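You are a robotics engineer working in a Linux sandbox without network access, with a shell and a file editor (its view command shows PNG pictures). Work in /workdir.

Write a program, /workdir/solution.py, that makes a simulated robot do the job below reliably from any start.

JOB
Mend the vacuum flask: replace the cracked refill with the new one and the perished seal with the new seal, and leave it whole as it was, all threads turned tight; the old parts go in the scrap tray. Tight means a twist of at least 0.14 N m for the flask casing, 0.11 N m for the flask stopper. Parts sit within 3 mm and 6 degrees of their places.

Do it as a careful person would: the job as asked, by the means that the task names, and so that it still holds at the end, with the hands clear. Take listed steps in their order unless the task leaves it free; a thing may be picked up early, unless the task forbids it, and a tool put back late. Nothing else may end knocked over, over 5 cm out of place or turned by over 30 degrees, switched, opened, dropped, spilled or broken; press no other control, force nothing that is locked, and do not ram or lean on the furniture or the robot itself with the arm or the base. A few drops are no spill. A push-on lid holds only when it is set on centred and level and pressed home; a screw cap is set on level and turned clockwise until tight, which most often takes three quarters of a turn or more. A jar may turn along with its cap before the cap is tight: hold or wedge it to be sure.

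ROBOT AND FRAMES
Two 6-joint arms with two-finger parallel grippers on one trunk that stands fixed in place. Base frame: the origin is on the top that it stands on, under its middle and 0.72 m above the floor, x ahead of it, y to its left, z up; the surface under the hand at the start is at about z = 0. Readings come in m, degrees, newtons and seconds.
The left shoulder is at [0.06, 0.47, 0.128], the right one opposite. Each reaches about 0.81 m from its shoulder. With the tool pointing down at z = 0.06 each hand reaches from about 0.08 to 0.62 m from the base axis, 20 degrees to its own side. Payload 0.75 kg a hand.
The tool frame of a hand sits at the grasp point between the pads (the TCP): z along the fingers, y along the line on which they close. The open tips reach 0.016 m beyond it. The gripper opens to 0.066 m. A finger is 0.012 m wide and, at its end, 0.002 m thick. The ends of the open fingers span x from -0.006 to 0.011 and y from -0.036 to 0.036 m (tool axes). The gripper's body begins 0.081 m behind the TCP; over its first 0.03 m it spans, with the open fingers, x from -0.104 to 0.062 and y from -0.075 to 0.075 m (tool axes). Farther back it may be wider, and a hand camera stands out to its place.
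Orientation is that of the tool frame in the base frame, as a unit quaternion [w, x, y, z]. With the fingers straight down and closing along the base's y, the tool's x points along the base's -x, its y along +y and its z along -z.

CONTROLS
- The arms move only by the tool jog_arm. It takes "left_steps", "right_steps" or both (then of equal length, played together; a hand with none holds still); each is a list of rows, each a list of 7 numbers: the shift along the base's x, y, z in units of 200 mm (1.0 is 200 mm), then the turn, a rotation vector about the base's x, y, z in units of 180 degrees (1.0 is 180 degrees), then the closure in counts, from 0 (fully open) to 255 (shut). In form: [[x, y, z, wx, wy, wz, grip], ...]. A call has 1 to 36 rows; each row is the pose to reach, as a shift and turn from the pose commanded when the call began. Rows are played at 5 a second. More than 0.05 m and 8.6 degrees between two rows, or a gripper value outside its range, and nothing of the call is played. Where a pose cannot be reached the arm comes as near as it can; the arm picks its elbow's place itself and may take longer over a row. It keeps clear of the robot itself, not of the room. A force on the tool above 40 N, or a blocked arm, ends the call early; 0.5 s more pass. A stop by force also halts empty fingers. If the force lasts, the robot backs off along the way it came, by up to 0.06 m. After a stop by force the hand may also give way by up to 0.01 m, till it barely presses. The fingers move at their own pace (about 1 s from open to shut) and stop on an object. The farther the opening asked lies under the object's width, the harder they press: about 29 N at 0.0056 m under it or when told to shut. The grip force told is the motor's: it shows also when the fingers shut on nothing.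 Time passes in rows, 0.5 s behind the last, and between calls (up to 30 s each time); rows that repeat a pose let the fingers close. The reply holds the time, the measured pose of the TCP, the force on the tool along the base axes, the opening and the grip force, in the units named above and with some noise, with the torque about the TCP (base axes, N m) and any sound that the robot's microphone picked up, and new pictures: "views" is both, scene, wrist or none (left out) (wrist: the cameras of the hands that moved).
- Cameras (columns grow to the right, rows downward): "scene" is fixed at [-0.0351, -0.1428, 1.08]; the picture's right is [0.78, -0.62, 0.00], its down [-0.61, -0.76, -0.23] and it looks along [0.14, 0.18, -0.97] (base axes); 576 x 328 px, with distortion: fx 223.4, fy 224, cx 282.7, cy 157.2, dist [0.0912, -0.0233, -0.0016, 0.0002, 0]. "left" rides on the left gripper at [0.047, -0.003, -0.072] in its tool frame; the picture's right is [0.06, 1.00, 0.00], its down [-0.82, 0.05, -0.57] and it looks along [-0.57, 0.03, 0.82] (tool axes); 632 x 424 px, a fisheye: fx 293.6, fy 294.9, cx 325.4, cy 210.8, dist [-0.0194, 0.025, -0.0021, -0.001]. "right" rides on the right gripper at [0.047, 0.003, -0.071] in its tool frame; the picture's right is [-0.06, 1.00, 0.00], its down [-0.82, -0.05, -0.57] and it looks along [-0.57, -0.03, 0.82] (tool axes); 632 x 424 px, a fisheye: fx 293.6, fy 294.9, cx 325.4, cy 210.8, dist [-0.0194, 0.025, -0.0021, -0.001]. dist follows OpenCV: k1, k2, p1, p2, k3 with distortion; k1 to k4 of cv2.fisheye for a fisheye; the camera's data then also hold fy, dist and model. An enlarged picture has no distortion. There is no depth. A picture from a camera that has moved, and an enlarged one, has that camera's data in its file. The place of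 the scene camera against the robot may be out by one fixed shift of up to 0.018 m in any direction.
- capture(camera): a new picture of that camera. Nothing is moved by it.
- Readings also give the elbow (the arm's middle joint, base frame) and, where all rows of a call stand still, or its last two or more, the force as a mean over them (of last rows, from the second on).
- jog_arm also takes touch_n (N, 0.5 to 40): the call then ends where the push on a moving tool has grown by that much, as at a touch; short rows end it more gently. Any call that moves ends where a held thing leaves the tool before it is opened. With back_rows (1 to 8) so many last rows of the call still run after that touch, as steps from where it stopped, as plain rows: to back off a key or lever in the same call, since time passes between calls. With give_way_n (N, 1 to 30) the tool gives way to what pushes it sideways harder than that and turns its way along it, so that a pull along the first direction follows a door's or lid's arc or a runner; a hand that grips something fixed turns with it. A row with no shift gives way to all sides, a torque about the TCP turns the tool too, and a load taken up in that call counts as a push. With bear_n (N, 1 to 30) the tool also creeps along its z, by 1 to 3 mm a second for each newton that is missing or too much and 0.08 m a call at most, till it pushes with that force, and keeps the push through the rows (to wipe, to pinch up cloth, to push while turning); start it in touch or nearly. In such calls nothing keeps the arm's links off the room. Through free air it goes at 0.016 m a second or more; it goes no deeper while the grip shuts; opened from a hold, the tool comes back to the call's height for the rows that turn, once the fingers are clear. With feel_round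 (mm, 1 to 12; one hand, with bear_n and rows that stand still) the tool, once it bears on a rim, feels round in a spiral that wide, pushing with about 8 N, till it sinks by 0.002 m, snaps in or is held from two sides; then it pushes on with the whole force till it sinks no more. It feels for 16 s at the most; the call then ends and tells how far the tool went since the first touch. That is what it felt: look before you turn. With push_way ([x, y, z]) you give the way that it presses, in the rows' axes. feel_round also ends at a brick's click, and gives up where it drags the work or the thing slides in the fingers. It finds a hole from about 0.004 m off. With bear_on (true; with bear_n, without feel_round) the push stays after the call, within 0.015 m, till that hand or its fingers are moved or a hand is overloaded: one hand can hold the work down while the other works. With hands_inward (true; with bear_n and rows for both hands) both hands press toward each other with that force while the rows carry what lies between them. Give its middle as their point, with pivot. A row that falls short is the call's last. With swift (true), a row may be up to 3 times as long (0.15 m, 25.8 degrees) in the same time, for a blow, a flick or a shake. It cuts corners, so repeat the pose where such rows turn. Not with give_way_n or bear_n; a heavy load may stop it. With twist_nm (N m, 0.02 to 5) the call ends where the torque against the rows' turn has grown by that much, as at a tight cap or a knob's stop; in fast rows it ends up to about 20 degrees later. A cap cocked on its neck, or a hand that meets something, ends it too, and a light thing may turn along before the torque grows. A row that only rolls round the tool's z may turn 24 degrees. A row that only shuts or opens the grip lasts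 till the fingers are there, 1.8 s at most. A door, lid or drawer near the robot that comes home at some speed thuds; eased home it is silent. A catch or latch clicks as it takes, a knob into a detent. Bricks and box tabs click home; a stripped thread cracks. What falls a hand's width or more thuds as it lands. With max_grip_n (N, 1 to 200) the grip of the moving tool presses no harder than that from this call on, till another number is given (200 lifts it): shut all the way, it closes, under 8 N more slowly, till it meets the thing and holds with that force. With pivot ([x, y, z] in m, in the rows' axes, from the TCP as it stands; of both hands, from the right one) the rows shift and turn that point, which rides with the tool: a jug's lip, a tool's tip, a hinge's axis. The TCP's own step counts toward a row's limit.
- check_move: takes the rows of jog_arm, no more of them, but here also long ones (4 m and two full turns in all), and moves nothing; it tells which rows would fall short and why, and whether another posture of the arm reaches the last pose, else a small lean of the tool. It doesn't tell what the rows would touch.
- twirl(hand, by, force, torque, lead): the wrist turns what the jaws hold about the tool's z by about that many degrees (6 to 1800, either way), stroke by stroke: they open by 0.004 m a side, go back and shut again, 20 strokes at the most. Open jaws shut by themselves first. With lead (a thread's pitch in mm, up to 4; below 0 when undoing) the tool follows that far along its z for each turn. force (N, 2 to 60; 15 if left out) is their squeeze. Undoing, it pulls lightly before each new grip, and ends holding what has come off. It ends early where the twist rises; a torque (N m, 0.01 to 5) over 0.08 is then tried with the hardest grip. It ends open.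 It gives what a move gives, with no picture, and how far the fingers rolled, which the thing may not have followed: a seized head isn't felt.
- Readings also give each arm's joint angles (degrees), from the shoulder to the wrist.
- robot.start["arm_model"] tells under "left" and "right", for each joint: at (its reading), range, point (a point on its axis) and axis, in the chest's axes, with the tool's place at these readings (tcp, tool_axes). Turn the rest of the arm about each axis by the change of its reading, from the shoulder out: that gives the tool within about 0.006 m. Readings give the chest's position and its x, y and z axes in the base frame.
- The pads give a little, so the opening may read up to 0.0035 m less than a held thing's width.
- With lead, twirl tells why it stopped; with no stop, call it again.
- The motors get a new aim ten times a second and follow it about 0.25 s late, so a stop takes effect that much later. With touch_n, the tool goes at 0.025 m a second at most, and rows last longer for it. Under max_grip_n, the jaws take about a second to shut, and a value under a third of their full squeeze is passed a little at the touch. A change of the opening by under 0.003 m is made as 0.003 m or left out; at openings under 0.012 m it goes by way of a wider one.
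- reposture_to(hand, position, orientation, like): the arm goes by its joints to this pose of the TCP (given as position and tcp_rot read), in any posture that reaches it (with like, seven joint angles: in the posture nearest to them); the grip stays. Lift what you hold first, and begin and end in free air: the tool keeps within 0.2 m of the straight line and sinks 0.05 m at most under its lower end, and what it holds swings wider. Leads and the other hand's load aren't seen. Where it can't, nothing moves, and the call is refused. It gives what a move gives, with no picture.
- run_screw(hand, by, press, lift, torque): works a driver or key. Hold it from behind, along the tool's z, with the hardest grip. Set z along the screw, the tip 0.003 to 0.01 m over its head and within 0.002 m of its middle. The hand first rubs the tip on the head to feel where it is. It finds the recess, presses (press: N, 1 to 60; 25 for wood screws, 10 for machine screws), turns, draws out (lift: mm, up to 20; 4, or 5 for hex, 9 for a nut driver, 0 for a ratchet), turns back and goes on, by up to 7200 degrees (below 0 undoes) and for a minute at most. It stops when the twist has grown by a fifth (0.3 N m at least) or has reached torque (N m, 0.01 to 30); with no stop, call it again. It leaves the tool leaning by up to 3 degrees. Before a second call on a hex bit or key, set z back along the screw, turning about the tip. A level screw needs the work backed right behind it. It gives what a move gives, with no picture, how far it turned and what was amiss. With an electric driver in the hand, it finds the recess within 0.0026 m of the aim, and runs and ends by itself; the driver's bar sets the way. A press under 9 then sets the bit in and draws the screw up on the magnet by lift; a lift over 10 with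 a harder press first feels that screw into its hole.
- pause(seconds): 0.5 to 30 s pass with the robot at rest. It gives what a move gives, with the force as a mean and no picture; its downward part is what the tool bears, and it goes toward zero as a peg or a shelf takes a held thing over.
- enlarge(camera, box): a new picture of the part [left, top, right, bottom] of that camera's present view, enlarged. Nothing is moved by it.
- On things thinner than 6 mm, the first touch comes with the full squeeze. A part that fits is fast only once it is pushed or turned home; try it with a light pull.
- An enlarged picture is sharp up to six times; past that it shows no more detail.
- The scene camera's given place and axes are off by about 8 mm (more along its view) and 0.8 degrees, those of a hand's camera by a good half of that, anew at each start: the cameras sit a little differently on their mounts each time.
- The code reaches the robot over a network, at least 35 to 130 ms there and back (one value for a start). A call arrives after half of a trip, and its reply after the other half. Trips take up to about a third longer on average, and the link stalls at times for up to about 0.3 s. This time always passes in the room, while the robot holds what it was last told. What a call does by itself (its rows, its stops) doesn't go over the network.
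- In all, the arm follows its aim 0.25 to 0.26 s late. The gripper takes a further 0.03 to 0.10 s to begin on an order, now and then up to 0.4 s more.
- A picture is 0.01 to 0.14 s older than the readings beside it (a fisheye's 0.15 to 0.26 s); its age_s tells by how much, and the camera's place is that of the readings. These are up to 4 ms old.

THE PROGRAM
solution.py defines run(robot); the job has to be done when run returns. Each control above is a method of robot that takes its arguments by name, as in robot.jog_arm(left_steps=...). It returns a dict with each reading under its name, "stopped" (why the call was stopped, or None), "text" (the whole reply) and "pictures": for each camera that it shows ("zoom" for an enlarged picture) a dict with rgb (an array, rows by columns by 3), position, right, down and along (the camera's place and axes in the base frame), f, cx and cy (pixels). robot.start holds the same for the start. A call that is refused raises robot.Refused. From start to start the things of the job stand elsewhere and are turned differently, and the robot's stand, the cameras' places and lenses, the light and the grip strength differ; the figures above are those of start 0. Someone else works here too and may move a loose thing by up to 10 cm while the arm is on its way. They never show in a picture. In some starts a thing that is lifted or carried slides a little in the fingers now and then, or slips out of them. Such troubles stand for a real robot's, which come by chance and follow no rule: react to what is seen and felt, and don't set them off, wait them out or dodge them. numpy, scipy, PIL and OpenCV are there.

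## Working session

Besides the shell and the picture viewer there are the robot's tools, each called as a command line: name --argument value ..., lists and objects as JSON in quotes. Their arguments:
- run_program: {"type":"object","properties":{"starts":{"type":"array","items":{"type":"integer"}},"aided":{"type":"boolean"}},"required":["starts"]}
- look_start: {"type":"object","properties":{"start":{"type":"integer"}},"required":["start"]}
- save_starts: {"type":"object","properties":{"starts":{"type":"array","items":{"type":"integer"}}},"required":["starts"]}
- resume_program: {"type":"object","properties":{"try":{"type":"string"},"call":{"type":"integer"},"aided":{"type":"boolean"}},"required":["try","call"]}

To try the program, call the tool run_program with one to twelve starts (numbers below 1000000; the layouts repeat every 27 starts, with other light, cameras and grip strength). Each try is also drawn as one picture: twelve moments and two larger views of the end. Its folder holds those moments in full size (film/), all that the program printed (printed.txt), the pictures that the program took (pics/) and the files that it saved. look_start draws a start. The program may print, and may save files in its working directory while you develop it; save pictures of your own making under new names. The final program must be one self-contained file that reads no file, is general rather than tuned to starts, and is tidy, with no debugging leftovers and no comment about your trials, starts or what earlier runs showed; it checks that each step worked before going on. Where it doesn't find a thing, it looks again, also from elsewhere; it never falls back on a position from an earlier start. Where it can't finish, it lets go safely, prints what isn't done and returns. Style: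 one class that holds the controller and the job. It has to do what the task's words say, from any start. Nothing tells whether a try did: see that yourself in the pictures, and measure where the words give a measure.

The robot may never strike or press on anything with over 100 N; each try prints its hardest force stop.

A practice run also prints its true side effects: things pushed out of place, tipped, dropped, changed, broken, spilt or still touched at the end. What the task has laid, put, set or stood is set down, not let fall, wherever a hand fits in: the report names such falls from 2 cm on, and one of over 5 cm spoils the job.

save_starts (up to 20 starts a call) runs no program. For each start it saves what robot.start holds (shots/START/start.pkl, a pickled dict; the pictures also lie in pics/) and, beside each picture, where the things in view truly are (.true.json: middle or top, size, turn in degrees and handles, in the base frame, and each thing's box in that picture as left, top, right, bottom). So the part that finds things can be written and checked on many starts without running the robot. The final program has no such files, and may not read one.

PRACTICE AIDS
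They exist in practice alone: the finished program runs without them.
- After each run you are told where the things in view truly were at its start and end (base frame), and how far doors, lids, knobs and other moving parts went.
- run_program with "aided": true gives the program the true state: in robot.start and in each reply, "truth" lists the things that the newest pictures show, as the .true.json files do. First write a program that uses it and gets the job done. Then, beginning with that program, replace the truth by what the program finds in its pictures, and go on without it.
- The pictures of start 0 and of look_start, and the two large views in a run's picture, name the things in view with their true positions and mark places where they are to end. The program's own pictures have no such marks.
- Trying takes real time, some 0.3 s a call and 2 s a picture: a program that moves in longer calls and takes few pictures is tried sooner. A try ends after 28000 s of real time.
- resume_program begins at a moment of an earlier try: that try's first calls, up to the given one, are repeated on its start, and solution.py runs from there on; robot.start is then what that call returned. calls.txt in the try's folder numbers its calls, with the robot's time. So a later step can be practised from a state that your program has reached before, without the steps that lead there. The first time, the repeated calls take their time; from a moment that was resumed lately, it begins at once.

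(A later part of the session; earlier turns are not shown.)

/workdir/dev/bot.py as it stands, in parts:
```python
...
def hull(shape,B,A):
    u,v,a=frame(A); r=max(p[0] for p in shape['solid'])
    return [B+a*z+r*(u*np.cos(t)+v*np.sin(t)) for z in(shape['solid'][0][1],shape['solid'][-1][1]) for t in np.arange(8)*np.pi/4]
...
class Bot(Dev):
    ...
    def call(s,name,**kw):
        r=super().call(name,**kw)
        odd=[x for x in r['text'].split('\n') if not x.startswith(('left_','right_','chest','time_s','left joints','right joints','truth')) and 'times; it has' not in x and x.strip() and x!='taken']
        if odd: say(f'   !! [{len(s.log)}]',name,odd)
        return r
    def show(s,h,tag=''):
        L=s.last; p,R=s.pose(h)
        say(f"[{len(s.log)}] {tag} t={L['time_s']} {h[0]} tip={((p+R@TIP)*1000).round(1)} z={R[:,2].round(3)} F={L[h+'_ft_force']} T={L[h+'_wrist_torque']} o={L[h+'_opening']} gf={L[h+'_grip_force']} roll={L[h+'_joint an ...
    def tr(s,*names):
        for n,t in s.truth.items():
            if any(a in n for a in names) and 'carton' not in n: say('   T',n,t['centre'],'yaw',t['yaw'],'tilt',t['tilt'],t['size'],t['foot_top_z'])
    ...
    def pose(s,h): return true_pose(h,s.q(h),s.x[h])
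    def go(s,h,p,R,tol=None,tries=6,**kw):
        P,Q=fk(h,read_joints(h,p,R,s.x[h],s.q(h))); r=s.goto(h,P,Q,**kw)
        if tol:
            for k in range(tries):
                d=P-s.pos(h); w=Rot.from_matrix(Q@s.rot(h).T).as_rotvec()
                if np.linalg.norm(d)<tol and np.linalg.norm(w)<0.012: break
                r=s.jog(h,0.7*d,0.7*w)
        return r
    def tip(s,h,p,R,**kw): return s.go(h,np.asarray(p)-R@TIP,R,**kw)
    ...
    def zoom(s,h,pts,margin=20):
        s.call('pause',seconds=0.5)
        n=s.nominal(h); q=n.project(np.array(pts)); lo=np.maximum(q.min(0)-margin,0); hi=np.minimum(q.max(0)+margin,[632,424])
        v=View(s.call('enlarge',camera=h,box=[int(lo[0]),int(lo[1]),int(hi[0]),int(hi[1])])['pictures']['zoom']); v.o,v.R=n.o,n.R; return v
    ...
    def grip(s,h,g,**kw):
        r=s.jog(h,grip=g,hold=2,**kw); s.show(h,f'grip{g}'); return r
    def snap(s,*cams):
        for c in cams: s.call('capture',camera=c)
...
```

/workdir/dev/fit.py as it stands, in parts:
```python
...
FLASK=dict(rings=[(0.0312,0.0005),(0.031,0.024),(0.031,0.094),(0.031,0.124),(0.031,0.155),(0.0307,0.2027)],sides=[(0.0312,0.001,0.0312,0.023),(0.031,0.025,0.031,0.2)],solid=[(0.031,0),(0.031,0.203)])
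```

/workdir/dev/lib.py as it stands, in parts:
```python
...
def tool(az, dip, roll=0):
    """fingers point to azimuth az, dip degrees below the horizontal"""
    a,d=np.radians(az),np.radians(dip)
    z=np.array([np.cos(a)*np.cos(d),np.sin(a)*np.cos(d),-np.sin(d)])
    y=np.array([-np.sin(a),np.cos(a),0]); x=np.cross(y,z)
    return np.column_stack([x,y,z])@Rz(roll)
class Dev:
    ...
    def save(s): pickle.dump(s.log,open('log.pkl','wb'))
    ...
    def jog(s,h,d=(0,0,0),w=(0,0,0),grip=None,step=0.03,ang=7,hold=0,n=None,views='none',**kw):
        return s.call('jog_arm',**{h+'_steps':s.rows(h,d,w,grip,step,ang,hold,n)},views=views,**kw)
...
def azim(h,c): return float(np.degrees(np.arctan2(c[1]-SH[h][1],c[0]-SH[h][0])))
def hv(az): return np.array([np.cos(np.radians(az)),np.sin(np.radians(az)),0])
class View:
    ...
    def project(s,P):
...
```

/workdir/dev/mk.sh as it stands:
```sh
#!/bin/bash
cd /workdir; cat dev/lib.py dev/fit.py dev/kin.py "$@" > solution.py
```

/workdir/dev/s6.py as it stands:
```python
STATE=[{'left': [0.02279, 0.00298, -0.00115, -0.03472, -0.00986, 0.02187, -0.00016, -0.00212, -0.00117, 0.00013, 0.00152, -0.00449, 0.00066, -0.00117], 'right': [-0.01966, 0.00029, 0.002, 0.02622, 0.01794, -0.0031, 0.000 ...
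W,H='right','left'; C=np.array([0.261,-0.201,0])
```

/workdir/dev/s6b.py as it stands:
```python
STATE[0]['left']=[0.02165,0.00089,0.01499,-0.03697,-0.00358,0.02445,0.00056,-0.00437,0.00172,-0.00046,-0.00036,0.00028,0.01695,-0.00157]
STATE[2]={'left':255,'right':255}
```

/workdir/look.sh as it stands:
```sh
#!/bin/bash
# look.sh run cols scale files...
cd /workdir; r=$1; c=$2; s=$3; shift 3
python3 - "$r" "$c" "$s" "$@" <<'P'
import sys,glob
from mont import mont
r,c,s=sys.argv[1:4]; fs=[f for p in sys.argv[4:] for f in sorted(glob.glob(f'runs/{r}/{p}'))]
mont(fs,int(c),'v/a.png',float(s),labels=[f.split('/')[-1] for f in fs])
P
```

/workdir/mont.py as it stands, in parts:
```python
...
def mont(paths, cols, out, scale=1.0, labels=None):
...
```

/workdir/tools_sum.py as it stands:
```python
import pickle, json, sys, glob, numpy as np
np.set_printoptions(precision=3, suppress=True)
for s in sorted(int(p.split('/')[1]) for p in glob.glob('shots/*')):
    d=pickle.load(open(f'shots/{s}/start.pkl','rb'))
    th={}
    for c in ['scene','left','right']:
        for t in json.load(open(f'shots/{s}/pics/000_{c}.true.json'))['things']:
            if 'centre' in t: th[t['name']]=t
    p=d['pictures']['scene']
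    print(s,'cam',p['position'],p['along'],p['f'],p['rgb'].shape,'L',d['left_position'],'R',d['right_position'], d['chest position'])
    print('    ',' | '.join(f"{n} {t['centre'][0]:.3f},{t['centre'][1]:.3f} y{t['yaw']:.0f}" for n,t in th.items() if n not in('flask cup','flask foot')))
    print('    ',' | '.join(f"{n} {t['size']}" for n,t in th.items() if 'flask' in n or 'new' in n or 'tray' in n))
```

View /workdir/v/a.png

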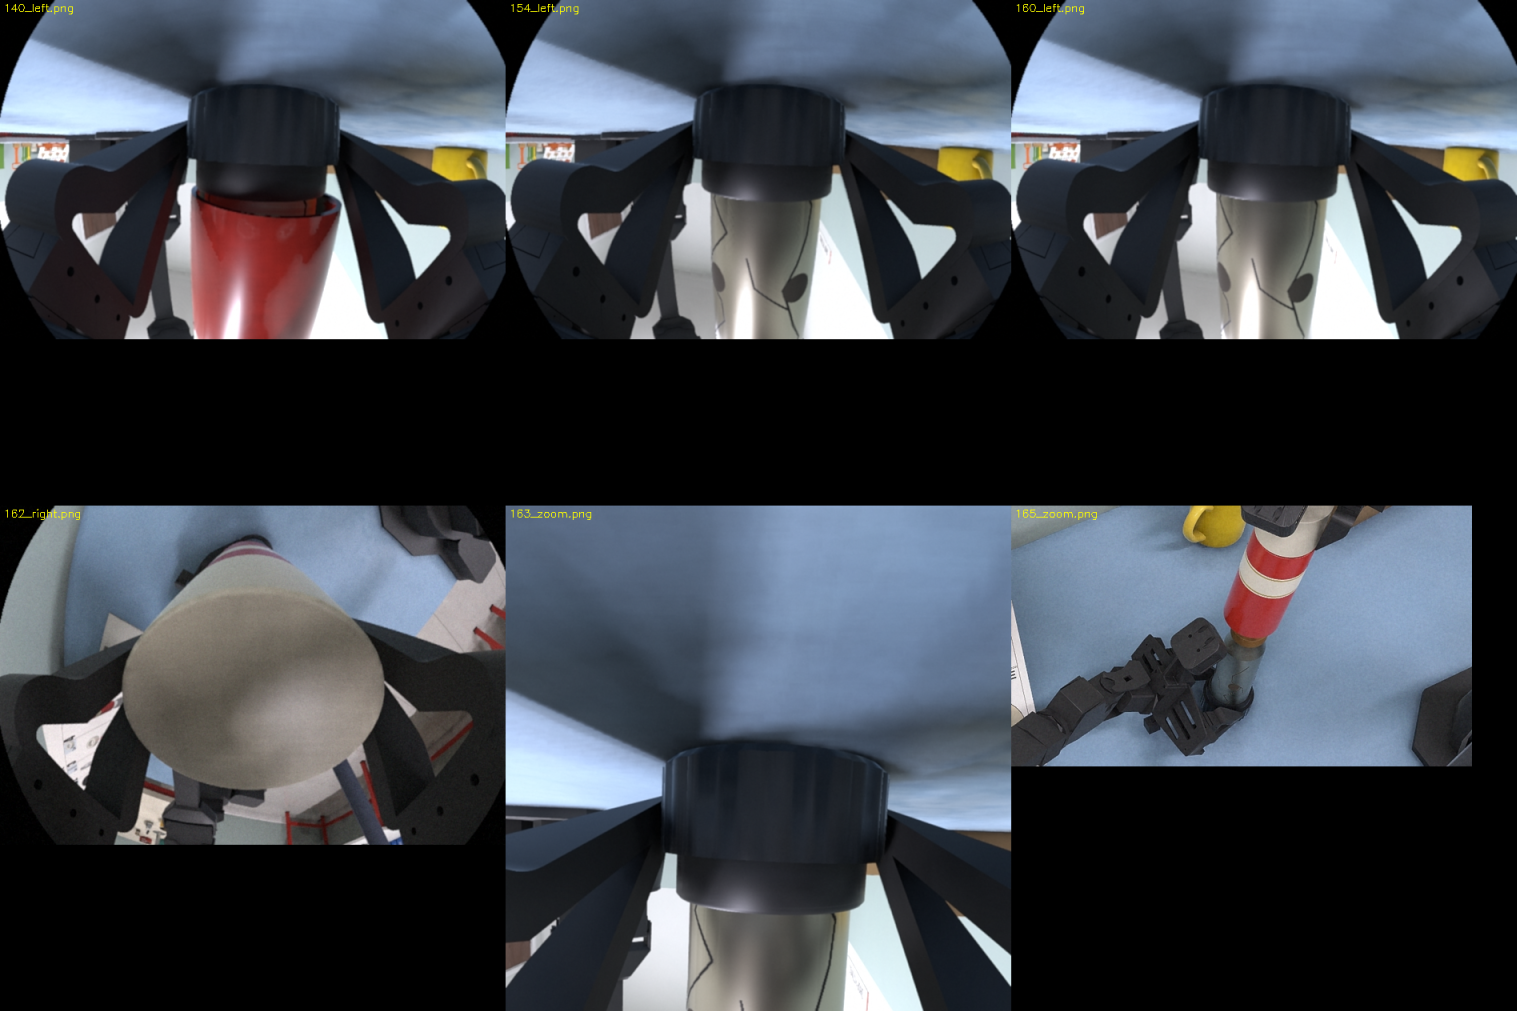

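```bash
cd /workdir; python3 tools_sum.py 2>&1 | cut -c1-250 | head -30; tail -6 runs/016_start6/calls.txt
cat > dev/e13.py <<'E'
def run(robot):
    b=Bot(robot,STATE); c=np.array([0.262,-0.202,0]); pk=np.array([0.30,-0.38,0])
    R=b.pose(W)[1]
    b.go(W,pk+[0,0,0.32],R); b.go(W,pk+[0,0,0.16],R,tol=0.002); b.snap(W); b.tr('casing')
    b.jog(W,[0,0,-0.03],step=0.003,touch_n=6); b.show(W); b.snap(W); b.tr('casing')
    b.grip(W,0); b.go(W,b.pose(W)[0]+[0,0,0.11],R,step=0.01); b.snap(W); b.tr('casing','cup')
    R=tool(azim(W,c),90,-30)
    b.go(W,c+[0,0,0.27],R); b.snap(W)
    b.go(W,c+[0,0,0.22],R,tol=0.001); b.snap(W); b.zoom(W,[c+[x,y,z] for x in(-.03,.03) for y in(-.03,.03) for z in(0.1,0.165)])
    b.go(W,c+[0,0,0.152+0.016],R,tol=0.0007,step=0.01); b.snap(W); b.show(W)
    b.grip(W,255,max_grip_n=15,views='wrist'); b.tr('cracked','perished')
    for k in range(4):
        b.jog(W,[0,0,0.006],hold=2,views='wrist'); b.show(W); b.tr('cracked','perished','foot')
    b.save()
E
dev/mk.sh dev/bot.py dev/s6.py dev/s6b.py dev/e13.py
```

```text
0 cam [-0.035 -0.143  1.08 ] [ 0.144  0.18  -0.973] 223.4 (328, 576, 3) L [0.3005, 0.4695, 0.3251] R [0.2967, -0.1912, 0.3201] [-0.0, -0.0001, 0.1281]
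     new refill 0.130,-0.180 y154 | new seal -0.007,-0.247 y104 | flask casing 0.109,-0.063 y-128 | mug 0.550,-0.370 y110 | leaflet 0.479,0.143 y-79 | scrap tray 0.128,0.215 y-118
     flask foot [0.062, 0.062, 0.036] | new refill [0.047, 0.047, 0.145] | new seal [0.041, 0.041, 0.012] | flask casing [0.062, 0.062, 0.158] | flask cup [0.062, 0.062, 0.048] | scrap tray [0.15, 0.23, 0.03]
1 cam [-0.21  -0.248  1.106] [ 0.329  0.119 -0.937] 280.3 (328, 576, 3) L [0.3006, 0.4694, 0.3249] R [0.3282, -0.4588, 0.3215] [-0.0001, 0.0001, 0.1279]
     new refill 0.070,-0.238 y-73 | new seal -0.005,-0.322 y68 | flask casing 0.257,-0.370 y-112 | mug 0.550,-0.370 y110 | carton of flask cups 0.540,-0.600 y-85 | leaflet 0.351,0.180 y-86
     flask foot [0.062, 0.062, 0.036] | new refill [0.047, 0.047, 0.145] | new seal [0.041, 0.041, 0.012] | flask casing [0.062, 0.062, 0.158] | flask cup [0.062, 0.062, 0.048] | carton of flask cups [0.2, 0.13, 0.09]
2 cam [0.3   0.075 1.042] [-0.193 -0.139 -0.971] 284.9 (328, 576, 3) L [0.2818, 0.3092, 0.3213] R [0.3008, -0.4697, 0.3255] [0.0, -0.0, 0.1279]
     new refill -0.003,0.104 y82 | new seal 0.122,0.237 y69 | flask casing 0.086,0.119 y61
     flask foot [0.062, 0.062, 0.036] | new refill [0.047, 0.047, 0.145] | new seal [0.041, 0.041, 0.012] | flask casing [0.062, 0.062, 0.158] | flask cup [0.062, 0.062, 0.048]
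3 cam [-0.106 -0.166  1.084] [ 0.309  0.098 -0.946] 261.5 (328, 576, 3) L [0.3006, 0.4695, 0.3251] R [0.2902, -0.391, 0.3222] [-0.0, -0.0, 0.128]
     new refill -0.021,-0.317 y58 | new seal 0.130,-0.303 y87 | flask casing 0.034,-0.152 y-109 | leaflet 0.381,0.264 y-79 | mug 0.550,-0.370 y110 | carton of flask cups 0.540,-0.600 y-85
     flask foot [0.062, 0.062, 0.036] | new refill [0.047, 0.047, 0.145] | new seal [0.041, 0.041, 0.012] | flask casing [0.062, 0.062, 0.158] | flask cup [0.062, 0.062, 0.048] | carton of flask cups [0.2, 0.13, 0.09]
4 cam [-0.181  0.045  0.999] [ 0.296 -0.092 -0.951] 371.0 (328, 576, 3) L [0.2723, 0.0958, 0.32] R [0.2902, -0.2013, 0.3212] [-0.0, 0.0002, 0.128]
     new refill 0.051,-0.205 y9 | new seal 0.023,-0.279 y-79 | flask casing 0.182,-0.051 y-148 | leaflet 0.339,0.221 y-92 | scrap tray 0.089,0.186 y-82 | mug 0.550,-0.270 y110
     flask foot [0.062, 0.062, 0.036] | new refill [0.047, 0.047, 0.145] | new seal [0.041, 0.041, 0.012] | flask casing [0.062, 0.062, 0.158] | flask cup [0.062, 0.062, 0.048] | scrap tray [0.15, 0.23, 0.03]
5 cam [-0.754 -0.876  1.353] [ 0.535  0.516 -0.669] 449.3 (328, 576, 3) L [0.301, 0.4698, 0.3247] R [0.3279, -0.3895, 0.3213] [0.0001, -0.0002, 0.1279]
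     new refill 0.187,-0.148 y171 | new seal 0.048,-0.095 y92 | flask casing 0.074,-0.225 y-75 | leaflet 0.331,0.335 y-91 | carton of flask cups 0.540,-0.500 y-85 | mug 0.550,-0.270 y110 | scrap tray 0.072,0.266 y-84
     flask foot [0.062, 0.062, 0.036] | new refill [0.047, 0.047, 0.145] | new seal [0.041, 0.041, 0.012] | flask casing [0.062, 0.062, 0.158] | flask cup [0.062, 0.062, 0.048] | carton of flask cups [0.2, 0.13, 0.09] | scrap tray [0.15, 0.23, 0.03]
6 cam [-0.198  0.3    1.062] [ 0.372 -0.187 -0.909] 294.5 (328, 576, 3) L [0.3007, 0.4696, 0.3247] R [0.3544, -0.4176, 0.3215] [-0.0001, 0.0001, 0.1279]
     new refill 0.036,-0.119 y7 | new seal 0.146,-0.128 y79 | flask casing 0.261,-0.201 y-80 | mug 0.500,-0.320 y110 | leaflet 0.371,0.253 y-105 | carton of flask cups 0.490,-0.550 y-85
     flask foot [0.062, 0.062, 0.036] | new refill [0.047, 0.047, 0.145] | new seal [0.041, 0.041, 0.012] | flask casing [0.062, 0.062, 0.158] | flask cup [0.062, 0.062, 0.048] | carton of flask cups [0.2, 0.13, 0.09]
7 cam [ 0.306 -0.254  1.071] [-0.183  0.286 -0.941] 429.3 (328, 576, 3) L [0.2954, 0.1946, 0.3205] R [0.3006, -0.4703, 0.3253] [-0.0001, -0.0, 0.1279]
     new refill 0.197,0.186 y18 | new seal 0.175,0.351 y-57 | flask casing 0.181,0.065 y70
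     flask foot [0.062, 0.062, 0.036] | new refill [0.047, 0.047, 0.145] | new seal [0.041, 0.041, 0.012] | flask casing [0.062, 0.062, 0.158] | flask cup [0.062, 0.062, 0.048]
8 cam [0.6   0.046 1.3  ] [-0.354  0.007 -0.935] 449.3 (328, 576, 3) L [0.2694, 0.1043, 0.3201] R [0.2722, -0.0968, 0.3195] [-0.0002, 0.0001, 0.1279]
     new refill 0.152,0.331 y-174 | new seal 0.088,0.202 y-25 | flask casing 0.240,0.039 y51 | scrap tray 0.126,-0.156 y88
     flask foot [0.062, 0.062, 0.036] | new refill [0.047, 0.047, 0.145] | new seal [0.041, 0.041, 0.012] | flask casing [0.062, 0.062, 0.158] | flask cup [0.062, 0.062, 0.048] | scrap tray [0.15, 0.23, 0.03]
9 cam [-0.148  0.238  1.039] [ 0.327 -0.141 -0.934] 400.0 (328, 576, 3) L [0.301, 0.4697, 0.3253] R [0.2898, -0.2018, 0.3208] [-0.0, -0.0, 0.1281]
     new refill 0.025,-0.116 y119 | new seal 0.237,-0.302 y-56 | flask casing 0.138,-0.079 y-59 | leaflet 0.362,0.062 y-93 | mug 0.550,-0.370 y110
     flask foot [0.062, 0.062, 0.036] | new refill [0.047, 0.047, 0.145] | new seal [0.041, 0.041, 0.012] | flask casing [0.062, 0.062, 0.158] | flask cup [0.062, 0.062, 0.048]
132 148.7 s capture
133 148.8 s capture
134 148.8 s capture
135 148.9 s enlarge
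136 149.0 s capture
137 149.1 s enlarge
```

resume_program --try "016_start6" --call 131 --aided true

```text
start 6: the program ran to its end; ended at 183 s after 34 calls; force stops 0; side effects: vac foot is still touched; vac seal old is still touched; picture: runs/017_start6/film.png
truly, at the start (base frame, m): flask foot middle [0.261, -0.201, 0.018], turned -80.0 degrees; new refill middle [0.036, -0.119, 0.073], turned 7.0 degrees; new seal middle [0.146, -0.128, 0.006], turned 79.0 degrees; flask casing middle [0.261, -0.201, 0.103], turned -80.0 degrees; flask cup middle [0.261, -0.201, 0.179], turned -80.0 degrees; scrap tray top [0.052, 0.253, 0.004], turned -110.0 degrees; mug middle [0.5, -0.32, 0.048], turned 110.0 degrees; leaflet middle [0.371, 0.253, 0.133], turned -105.0 degrees; carton of flask cups middle [0.49, -0.55, 0.045], turned -85.0 degrees
truly, at the end (base frame, m): flask foot middle [0.262, -0.202, 0.018], turned -80.0 degrees; new refill middle [0.036, -0.119, 0.073], turned 7.0 degrees; new seal middle [0.146, -0.128, 0.006], turned 79.0 degrees; flask casing middle [0.308, -0.374, 0.079], turned -77.0 degrees; flask cup middle [0.308, -0.374, 0.156], turned -75.0 degrees; cracked refill middle [0.262, -0.202, 0.104], turned -80.0 degrees; perished seal middle [0.262, -0.202, 0.175], turned -80.0 degrees; scrap tray top [0.052, 0.253, 0.004], turned -110.0 degrees; mug middle [0.5, -0.32, 0.048], turned 110.0 degrees; carton of flask cups middle [0.49, -0.55, 0.045], turned -85.0 degrees
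```

```bash
cd /workdir; cut -c1-190 runs/017_start6/out.txt | tail -45; ls runs/017_start6/pics/*.png | xargs -n1 basename | tr '\n' ' '
```

```text
   T flask casing [0.304, -0.377, 0.094] yaw -76.0 tilt 3 [0.062, 0.062, 0.158] [0.013, 0.175]
   !! [9] jog_arm ["stopped in row 9 (right hand): the force on the tool changed by as much as was asked; the commanded pose now lies on the row's line, as far along as the tool got"]
[9]  t=158.7 r tip=[ 301.9 -382.2  128.5] z=[-0.     0.001 -1.   ] F=[-1.8, -1.5, -2.6] T=[0.1, -0.06, -0.03] o=0.0611 gf=33.0 roll=-102.1
   T flask casing [0.305, -0.377, 0.081] yaw -76.0 tilt 3 [0.062, 0.062, 0.158] [0.0, 0.162]
[11] grip0 t=160.0 r tip=[ 302.  -382.2  128.6] z=[-0.     0.001 -1.   ] F=[-0.5, -0.5, -1.1] T=[0.05, -0.03, -0.01] o=0.066 gf=0.1 roll=-102.1
   T flask casing [0.308, -0.374, 0.079] yaw -77.0 tilt 0 [0.062, 0.062, 0.158] [0.0, 0.158]
   T flask cup [0.308, -0.374, 0.156] yaw -75.0 tilt 0 [0.062, 0.062, 0.048] [0.132, 0.18]
[29]  t=175.4 r tip=[ 262.  -203.9  151.1] z=[-0.001 -0.001 -1.   ] F=[-0.8, -0.7, -2.1] T=[0.07, -0.13, 0.0] o=0.066 gf=0.2 roll=-29.6
[30] grip255 t=178.3 r tip=[ 262.1 -203.4  152. ] z=[-0.002  0.003 -1.   ] F=[-1.4, -0.2, -0.3] T=[0.09, -0.1, 0.05] o=0.0396 gf=12.4 roll=-29.8
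   T cracked refill [0.262, -0.202, 0.085] yaw -80.0 tilt 0 [0.047, 0.047, 0.145] [0.012, 0.157]
   T perished seal [0.262, -0.202, 0.155] yaw -80.0 tilt 0 [0.041, 0.041, 0.012] [0.149, 0.161]
[31]  t=179.5 r tip=[ 261.8 -204.1  155.3] z=[-0.004 -0.001 -1.   ] F=[0.1, -0.7, -3.6] T=[0.09, -0.12, 0.04] o=0.0396 gf=12.6 roll=-29.8
   T flask foot [0.262, -0.202, 0.018] yaw -80.0 tilt 0 [0.062, 0.062, 0.036] [0.0, 0.036]
   T cracked refill [0.262, -0.203, 0.088] yaw -80.0 tilt 0 [0.047, 0.047, 0.145] [0.015, 0.161]
   T perished seal [0.262, -0.202, 0.159] yaw -80.0 tilt 0 [0.041, 0.041, 0.012] [0.152, 0.165]
[32]  t=180.7 r tip=[ 261.7 -203.9  160.5] z=[-0.008 -0.005 -1.   ] F=[-0.8, 0.1, -4.0] T=[0.09, -0.1, 0.04] o=0.0396 gf=13.1 roll=-29.8
   T flask foot [0.262, -0.202, 0.018] yaw -80.0 tilt 0 [0.062, 0.062, 0.036] [0.0, 0.036]
   T cracked refill [0.262, -0.202, 0.093] yaw -80.0 tilt 0 [0.047, 0.047, 0.145] [0.021, 0.166]
   T perished seal [0.262, -0.202, 0.164] yaw -80.0 tilt 0 [0.041, 0.041, 0.012] [0.158, 0.17]
[33]  t=181.8 r tip=[ 261.9 -203.7  165.9] z=[-0.008 -0.008 -1.   ] F=[0.1, 0.5, -3.6] T=[0.05, -0.1, 0.01] o=0.0396 gf=12.1 roll=-29.8
   T flask foot [0.262, -0.202, 0.018] yaw -80.0 tilt 0 [0.062, 0.062, 0.036] [0.0, 0.036]
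   T cracked refill [0.262, -0.202, 0.099] yaw -80.0 tilt 0 [0.047, 0.047, 0.145] [0.026, 0.171]
   T perished seal [0.262, -0.202, 0.169] yaw -80.0 tilt 0 [0.041, 0.041, 0.012] [0.163, 0.175]
[34]  t=183.1 r tip=[ 262.4 -203.7  171.3] z=[-0.01  -0.006 -1.   ] F=[1.0, 1.2, -3.9] T=[0.07, -0.14, -0.01] o=0.0396 gf=11.8 roll=-29.8
   T flask foot [0.262, -0.202, 0.018] yaw -80.0 tilt 0 [0.062, 0.062, 0.036] [0.0, 0.036]
   T cracked refill [0.262, -0.202, 0.104] yaw -80.0 tilt 0 [0.047, 0.047, 0.145] [0.031, 0.177]
   T perished seal [0.262, -0.202, 0.175] yaw -80.0 tilt 0 [0.041, 0.041, 0.012] [0.169, 0.181]
170_right.png 172_right.png 175_right.png 178_right.png 182_right.png 184_zoom.png 193_right.png 194_right.png 195_right.png 196_right.png 197_right.png 198_right.png 
```

```bash
cd /workdir; ./look.sh 017_start6 3 0.75 pics/175_right.png pics/178_right.png pics/182_right.png pics/184_zoom.png pics/193_right.png pics/198_right.png; tail -8 runs/017_start6/calls.txt
```

```text
158 174.7 s jog_arm
159 175.4 s jog_arm
160 175.5 s capture
161 178.3 s jog_arm
162 179.5 s jog_arm
163 180.7 s jog_arm
164 181.8 s jog_arm
165 183.1 s jog_arm
```

View /workdir/v/a.png

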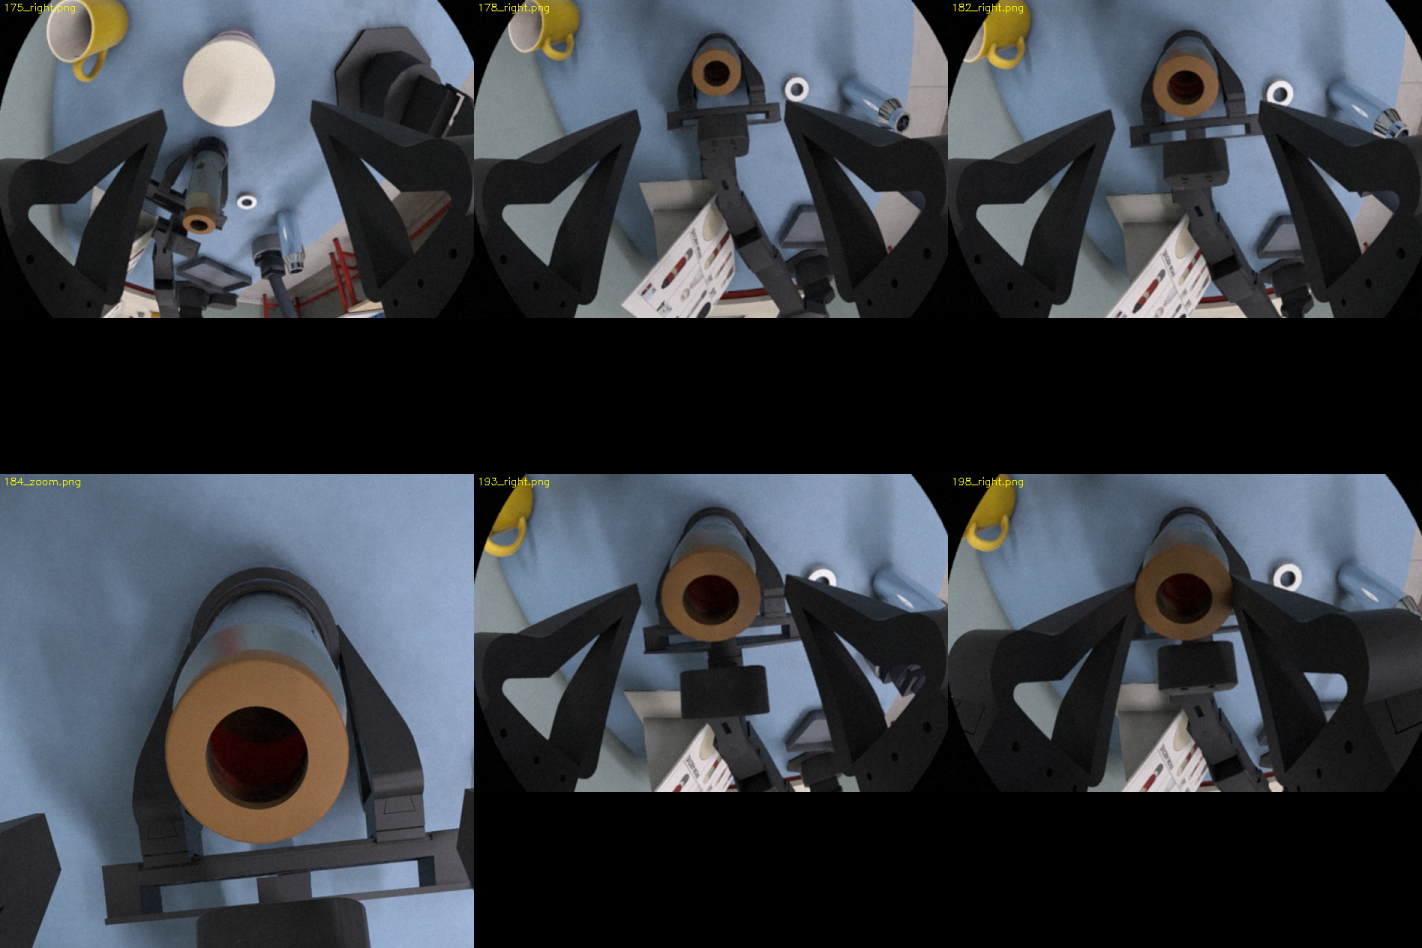

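```bash
cd /workdir; cat > dev/e14.py <<'E'
def run(robot):
    b=Bot(robot,STATE); c=np.array([0.262,-0.202,0])
    azh=azim(H,c)-22; Rh=tool(azh,30)
    b.grip(H,0); b.tip(H,c-0.05*hv(azh)+[0,0,0.02],Rh); b.tip(H,c-0.05*hv(azh)+[0,0,0.08],tool(azh,12),tol=0.001); b.snap(H)
    b.tip(H,c+0.004*hv(azh)+[0,0,0.08],tool(azh,12),tol=0.001,step=0.01); b.grip(H,255,max_grip_n=20,views='wrist'); b.tr('cracked','perished')
    for k in range(7):
        b.jog(W,[0,0,0.005],hold=2,views='wrist'); b.show(W); b.show(H); b.tr('cracked','perished')
        if b.truth['perished seal']['centre'][2]-b.truth['cracked refill']['centre'][2]>0.085: break
    b.jog(W,[0,0,0.05],views='wrist')
    b.jog(H,[0,0,0.05]); b.jog(H,-0.12*hv(azh),views='wrist'); b.tr('cracked','perished','foot')
    R=b.pose(W)[1]
    b.go(W,c+[0.0,-0.17,0.25],R); b.snap('scene')
    v=View(b.call('capture',camera='scene')['pictures']['scene'])
    for P in(c+[0,0,0.02],c-0.12*hv(azh)+[0,0,0.2]):
        u=v.project(P); b.call('enlarge',camera='scene',box=[int(u[0]-45),int(u[1]-25),int(u[0]+45),int(u[1]+25)])
    b.zoom(H,hull(FLASK,c,UP)[:8]+[c+[0,0,0.05]])
    b.save()
E
sed -i 's/^def run(robot):\n    b=Bot/XX/' dev/e14.py; dev/mk.sh dev/bot.py dev/s6.py dev/s6b.py dev/e14.py
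cat > t9.py <<'E'
import json,glob,numpy as np,cv2,pickle
from mont import mont
ims=[];L={}
for s in range(27):
    T={}
    for s2 in(s,s+27):
        for f in glob.glob(f'shots/{s2}/**/*.true.json',recursive=True):
            d=json.load(open(f)); d=d if isinstance(d,list) else d.get('things',d.get('truth'))
            for t in d:
                if 'centre' in t: T[t['name']]=t
    L[s]=T
    im=np.full((330,240,3),255,np.uint8); px=lambda x,y:(int(100+x*250),int(165-y*250))
    cv2.circle(im,px(0,0),14,(0,0,0),1)
    for y in(.47,-.47): cv2.circle(im,px(.06,y),20,(0,0,0),1)
    for n,t in T.items():
        x,y=t['centre'][:2]; col={'flask casing':(0,0,255),'new refill':(255,0,0),'new seal':(0,160,0)}.get(n)
        if col: cv2.circle(im,px(x,y),int(t['size'][0]*125),col,-1)
        elif 'flask' not in n or 'carton' in n:
            a=np.radians(t['yaw']); u=np.array([np.cos(a),np.sin(a)]); v=np.array([-u[1],u[0]])
            P=[px(*(np.array([x,y])+u*i*t['size'][0]/2+v*j*t['size'][1]/2)) for i,j in((1,1),(1,-1),(-1,-1),(-1,1))]
            cv2.polylines(im,[np.array(P)],True,(0,120,200) if 'tray' in n else (120,120,120),1)
    cv2.rectangle(im,(0,0),(239,329),(0,0,0),1); cv2.putText(im,str(s),(5,40),0,0.6,(0,0,0),2); ims.append(im)
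mont(ims,7,'v/maps.png',1.0,labels=[' ']*27)
print({s:(T['new seal']['tilt'] if 'new seal' in T else None) for s,T in L.items()})
pickle.dump(L,open('layouts.pkl','wb'))
E
python3 t9.py
```

```text
{0: 0, 1: 0, 2: 0, 3: 0, 4: 0, 5: 0, 6: 0, 7: 0, 8: 0, 9: 0, 10: 0, 11: 0, 12: 0, 13: 0, 14: 0, 15: 0, 16: 0, 17: 0, 18: 0, 19: 0, 20: 0, 21: 0, 22: 0, 23: 0, 24: 0, 25: 0, 26: 0}
```

resume_program --try "017_start6" --call 165 --aided true

```text
start 6: the program ran to its end; ended at 212 s after 30 calls; force stops 0; side effects: vac refill old is still touched; picture: runs/018_start6/film.png
truly, at the start (base frame, m): flask foot middle [0.261, -0.201, 0.018], turned -80.0 degrees; new refill middle [0.036, -0.119, 0.073], turned 7.0 degrees; new seal middle [0.146, -0.128, 0.006], turned 79.0 degrees; flask casing middle [0.261, -0.201, 0.103], turned -80.0 degrees; flask cup middle [0.261, -0.201, 0.179], turned -80.0 degrees; scrap tray top [0.052, 0.253, 0.004], turned -110.0 degrees; mug middle [0.5, -0.32, 0.048], turned 110.0 degrees; leaflet middle [0.371, 0.253, 0.133], turned -105.0 degrees; carton of flask cups middle [0.49, -0.55, 0.045], turned -85.0 degrees
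truly, at the end (base frame, m): flask foot middle [0.26, -0.201, 0.018], turned -79.0 degrees; new refill middle [0.036, -0.119, 0.073], turned 7.0 degrees; new seal middle [0.146, -0.128, 0.006], turned 79.0 degrees; flask casing middle [0.308, -0.374, 0.079], turned -77.0 degrees; flask cup middle [0.308, -0.374, 0.156], turned -75.0 degrees; cracked refill middle [0.272, -0.083, 0.153], turned -81.0 degrees; perished seal middle [0.277, -0.083, 0.229], turned -82.0 degrees; scrap tray top [0.052, 0.253, 0.004], turned -110.0 degrees; mug middle [0.5, -0.32, 0.048], turned 110.0 degrees; leaflet middle [0.399, 0.237, 0.133], turned -95.0 degrees; carton of flask cups middle [0.49, -0.55, 0.045], turned -85.0 degrees; scrap tray middle [0.052, 0.253, 0.015], turned -110.0 degrees
```

```bash
cd /workdir; cut -c1-190 runs/018_start6/out.txt | tail -45; ls runs/018_start6/pics/*.png | xargs -n1 basename | tr '\n' ' '
```

```text
[1] grip0 t=184.6 l tip=[ 261.6 -206.9   13. ] z=[-0.078 -0.861 -0.502] F=[-2.4, 2.9, 1.1] T=[0.0, 0.02, 0.1] o=0.066 gf=0.2 roll=-96.6
[13] grip255 t=196.3 l tip=[ 263.  -206.    79.1] z=[-0.082 -0.976 -0.204] F=[1.8, -2.6, 2.1] T=[0.14, -0.03, 0.02] o=0.0461 gf=18.6 roll=-133.8
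   T cracked refill [0.261, -0.2, 0.107] yaw -80.0 tilt 1 [0.047, 0.047, 0.145] [0.034, 0.18]
   T perished seal [0.262, -0.201, 0.178] yaw -80.0 tilt 0 [0.041, 0.041, 0.012] [0.172, 0.184]
[14]  t=197.5 r tip=[ 260.7 -203.6  175.8] z=[-0.013 -0.006 -1.   ] F=[-0.4, -0.5, -8.2] T=[0.12, -0.09, -0.01] o=0.0396 gf=12.4 roll=-29.9
[14]  t=197.5 l tip=[ 261.7 -206.5   80.4] z=[-0.084 -0.976 -0.2  ] F=[2.1, -2.1, 4.1] T=[0.14, -0.03, 0.14] o=0.0461 gf=19.1 roll=-133.9
   T cracked refill [0.26, -0.201, 0.108] yaw -80.0 tilt 1 [0.047, 0.047, 0.145] [0.035, 0.182]
   T perished seal [0.261, -0.202, 0.179] yaw -80.0 tilt 1 [0.041, 0.041, 0.012] [0.173, 0.185]
[15]  t=199.2 r tip=[ 260.7 -203.5  182.2] z=[-0.013 -0.009 -1.   ] F=[-1.5, -1.6, -8.4] T=[0.16, -0.03, 0.03] o=0.0363 gf=13.7 roll=-30.0
[15]  t=199.2 l tip=[ 261.8 -206.6   81.5] z=[-0.084 -0.977 -0.196] F=[0.7, -1.3, 3.1] T=[0.03, -0.05, -0.01] o=0.0461 gf=18.7 roll=-134.1
   T cracked refill [0.259, -0.201, 0.11] yaw -80.0 tilt 1 [0.047, 0.047, 0.145] [0.037, 0.183]
   T perished seal [0.261, -0.202, 0.182] yaw -80.0 tilt 1 [0.041, 0.041, 0.012] [0.176, 0.189]
[16]  t=200.3 r tip=[ 260.7 -203.5  187.1] z=[-0.013 -0.012 -1.   ] F=[-2.6, -3.2, -10.7] T=[0.18, -0.05, 0.03] o=0.0362 gf=13.5 roll=-30.0
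[16]  t=200.3 l tip=[ 261.5 -207.1   84.7] z=[-0.085 -0.978 -0.191] F=[0.3, -1.0, 5.2] T=[-0.1, -0.02, 0.02] o=0.046 gf=18.4 roll=-134.1
   T cracked refill [0.259, -0.202, 0.113] yaw -80.0 tilt 1 [0.047, 0.047, 0.145] [0.04, 0.186]
   T perished seal [0.261, -0.202, 0.187] yaw -80.0 tilt 1 [0.041, 0.041, 0.012] [0.18, 0.193]
[17]  t=201.5 r tip=[ 260.9 -203.4  191.4] z=[-0.013 -0.012 -1.   ] F=[-1.8, -3.2, -10.6] T=[0.16, -0.03, -0.02] o=0.0363 gf=12.8 roll=-29.9
[17]  t=201.5 l tip=[ 261.9 -207.1   87.2] z=[-0.084 -0.979 -0.186] F=[-0.3, 0.3, 5.8] T=[-0.14, 0.0, 0.05] o=0.046 gf=18.8 roll=-134.1
   T cracked refill [0.26, -0.202, 0.115] yaw -80.0 tilt 1 [0.047, 0.047, 0.145] [0.042, 0.189]
   T perished seal [0.261, -0.202, 0.191] yaw -80.0 tilt 1 [0.041, 0.041, 0.012] [0.185, 0.198]
   !! [18] jog_arm ['stopped in row 3 (right hand): the held thing left the tool; the commanded pose is now the measured one']
[18]  t=202.8 r tip=[ 262.9 -201.6  198.7] z=[-0.006 -0.005 -1.   ] F=[-0.5, 0.8, -2.7] T=[0.11, -0.04, -0.02] o=0.0209 gf=0.0 roll=-30.0
[18]  t=202.8 l tip=[ 261.7 -206.3   83.2] z=[-0.085 -0.977 -0.195] F=[0.3, 0.0, 0.0] T=[-0.11, 0.06, -0.06] o=0.046 gf=18.4 roll=-134.1
   T cracked refill [0.26, -0.201, 0.112] yaw -81.0 tilt 1 [0.047, 0.047, 0.145] [0.038, 0.185]
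   T perished seal [0.263, -0.2, 0.188] yaw -82.0 tilt 16 [0.041, 0.041, 0.012] [0.174, 0.202]
[19]  t=204.0 r tip=[ 262.8 -202.4  203.8] z=[-0.01  -0.009 -1.   ] F=[-3.1, -3.5, -2.6] T=[0.08, -0.11, 0.0] o=0.0 gf=20.2 roll=-30.1
[19]  t=204.0 l tip=[ 261.6 -206.2   82.8] z=[-0.084 -0.977 -0.198] F=[1.4, -1.1, -1.9] T=[-0.08, 0.02, -0.01] o=0.046 gf=18.7 roll=-134.0
   T cracked refill [0.259, -0.201, 0.111] yaw -81.0 tilt 2 [0.047, 0.047, 0.145] [0.038, 0.185]
   T perished seal [0.263, -0.2, 0.188] yaw -82.0 tilt 16 [0.041, 0.041, 0.012] [0.174, 0.201]
[20]  t=205.2 r tip=[ 262.2 -202.6  208. ] z=[-0.012 -0.01  -1.   ] F=[-2.7, -3.5, -2.3] T=[0.13, -0.15, 0.02] o=0.0 gf=19.8 roll=-30.1
[20]  t=205.2 l tip=[ 261.6 -206.1   82.7] z=[-0.084 -0.977 -0.198] F=[-0.4, -1.2, -1.3] T=[-0.07, 0.05, -0.06] o=0.046 gf=19.0 roll=-134.0
   T cracked refill [0.259, -0.201, 0.111] yaw -81.0 tilt 2 [0.047, 0.047, 0.145] [0.038, 0.184]
   T perished seal [0.263, -0.2, 0.188] yaw -82.0 tilt 16 [0.041, 0.041, 0.012] [0.174, 0.201]
   T flask foot [0.26, -0.201, 0.018] yaw -79.0 tilt 0 [0.062, 0.062, 0.036] [0.0, 0.036]
   T cracked refill [0.273, -0.084, 0.153] yaw -81.0 tilt 3 [0.047, 0.047, 0.145] [0.079, 0.227]
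   T perished seal [0.278, -0.084, 0.229] yaw -82.0 tilt 16 [0.041, 0.041, 0.012] [0.216, 0.243]
200_right.png 206_left.png 215_left.png 216_right.png 217_right.png 218_right.png 219_right.png 220_right.png 221_right.png 223_right.png 224_right.png 226_left.png 228_scene.png 229_scene.png 230_zoom.png 231_zoom.png 233_zoom.png 
```

View /workdir/v/maps.png

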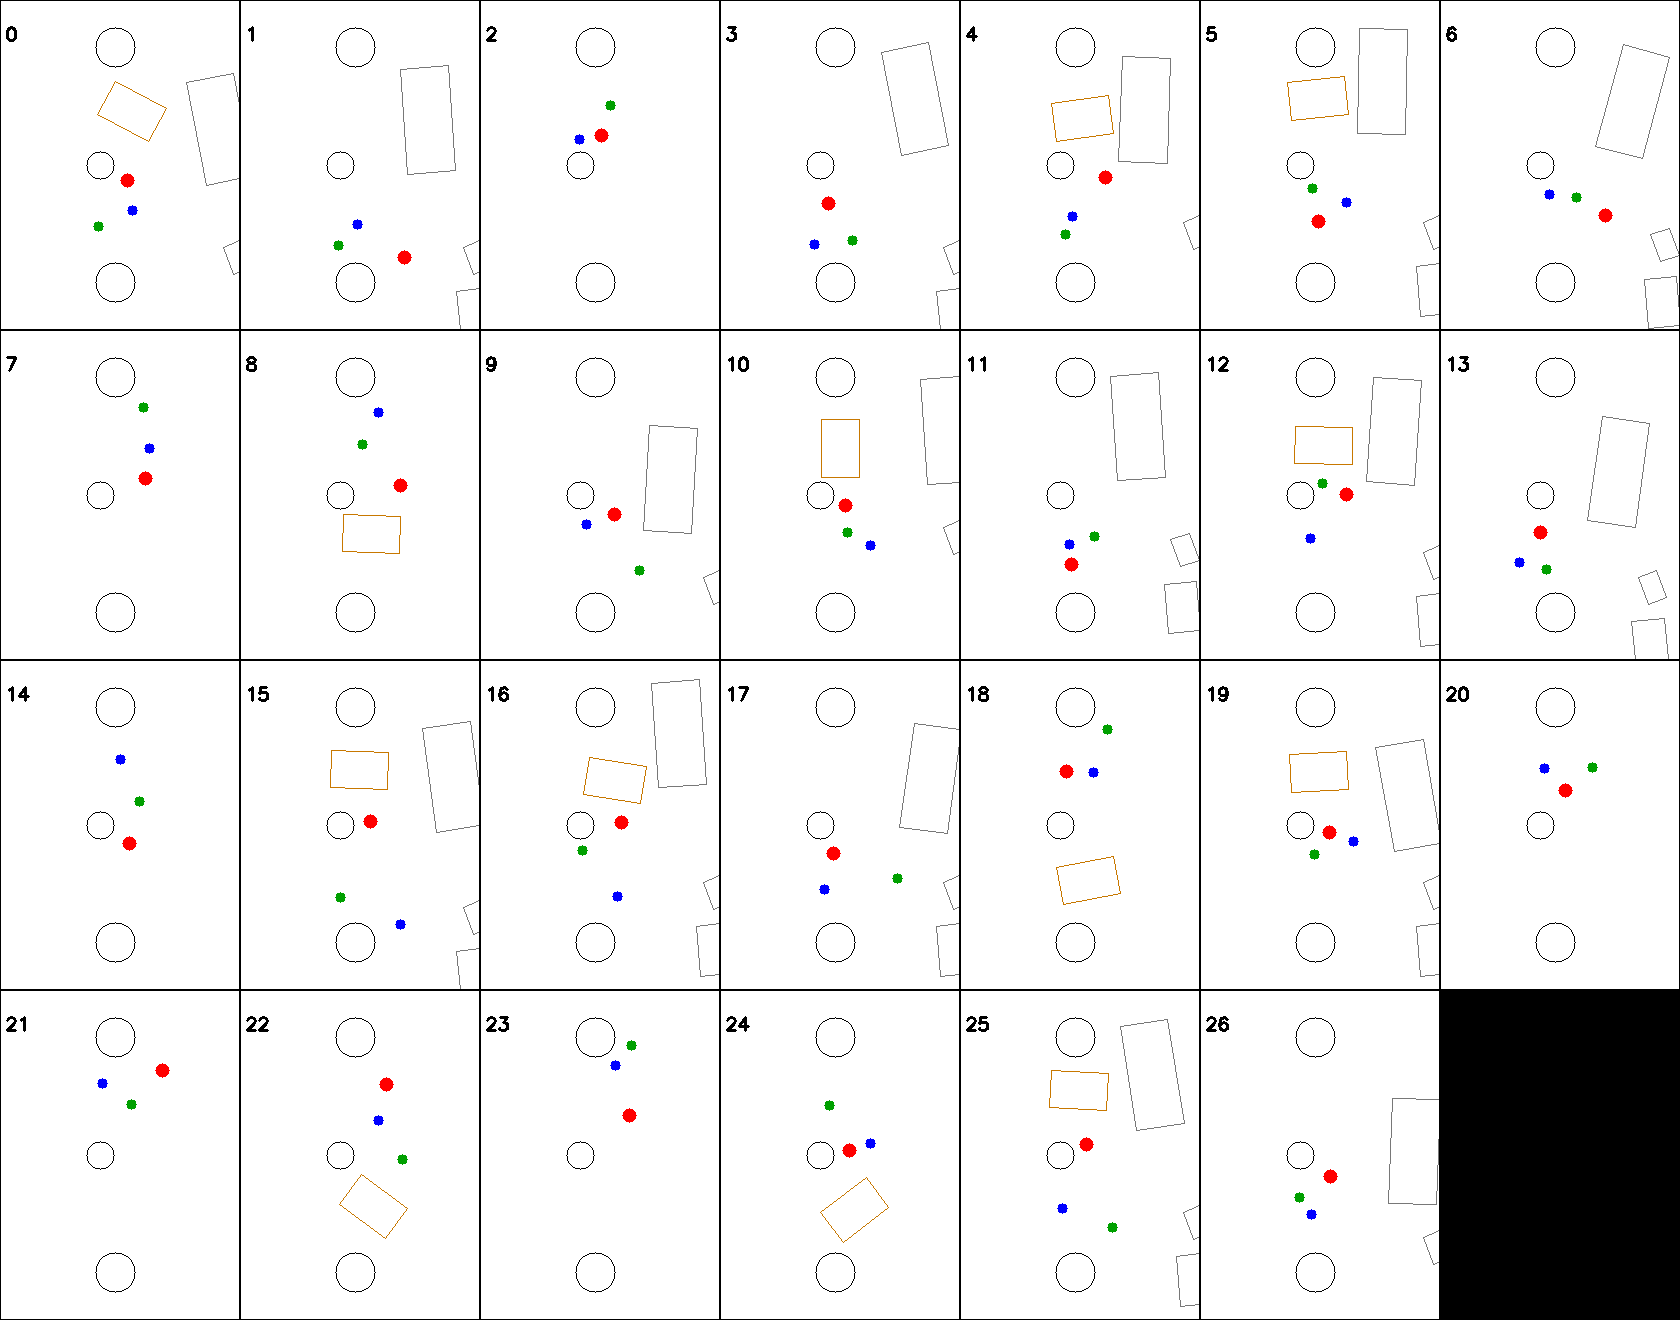

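```bash
cd /workdir; ./look.sh 018_start6 3 0.75 pics/217_right.png pics/219_right.png pics/220_right.png pics/223_right.png pics/230_zoom.png pics/231_zoom.png pics/233_zoom.png pics/226_left.png pics/229_scene.png
```

```text
(no output)
```

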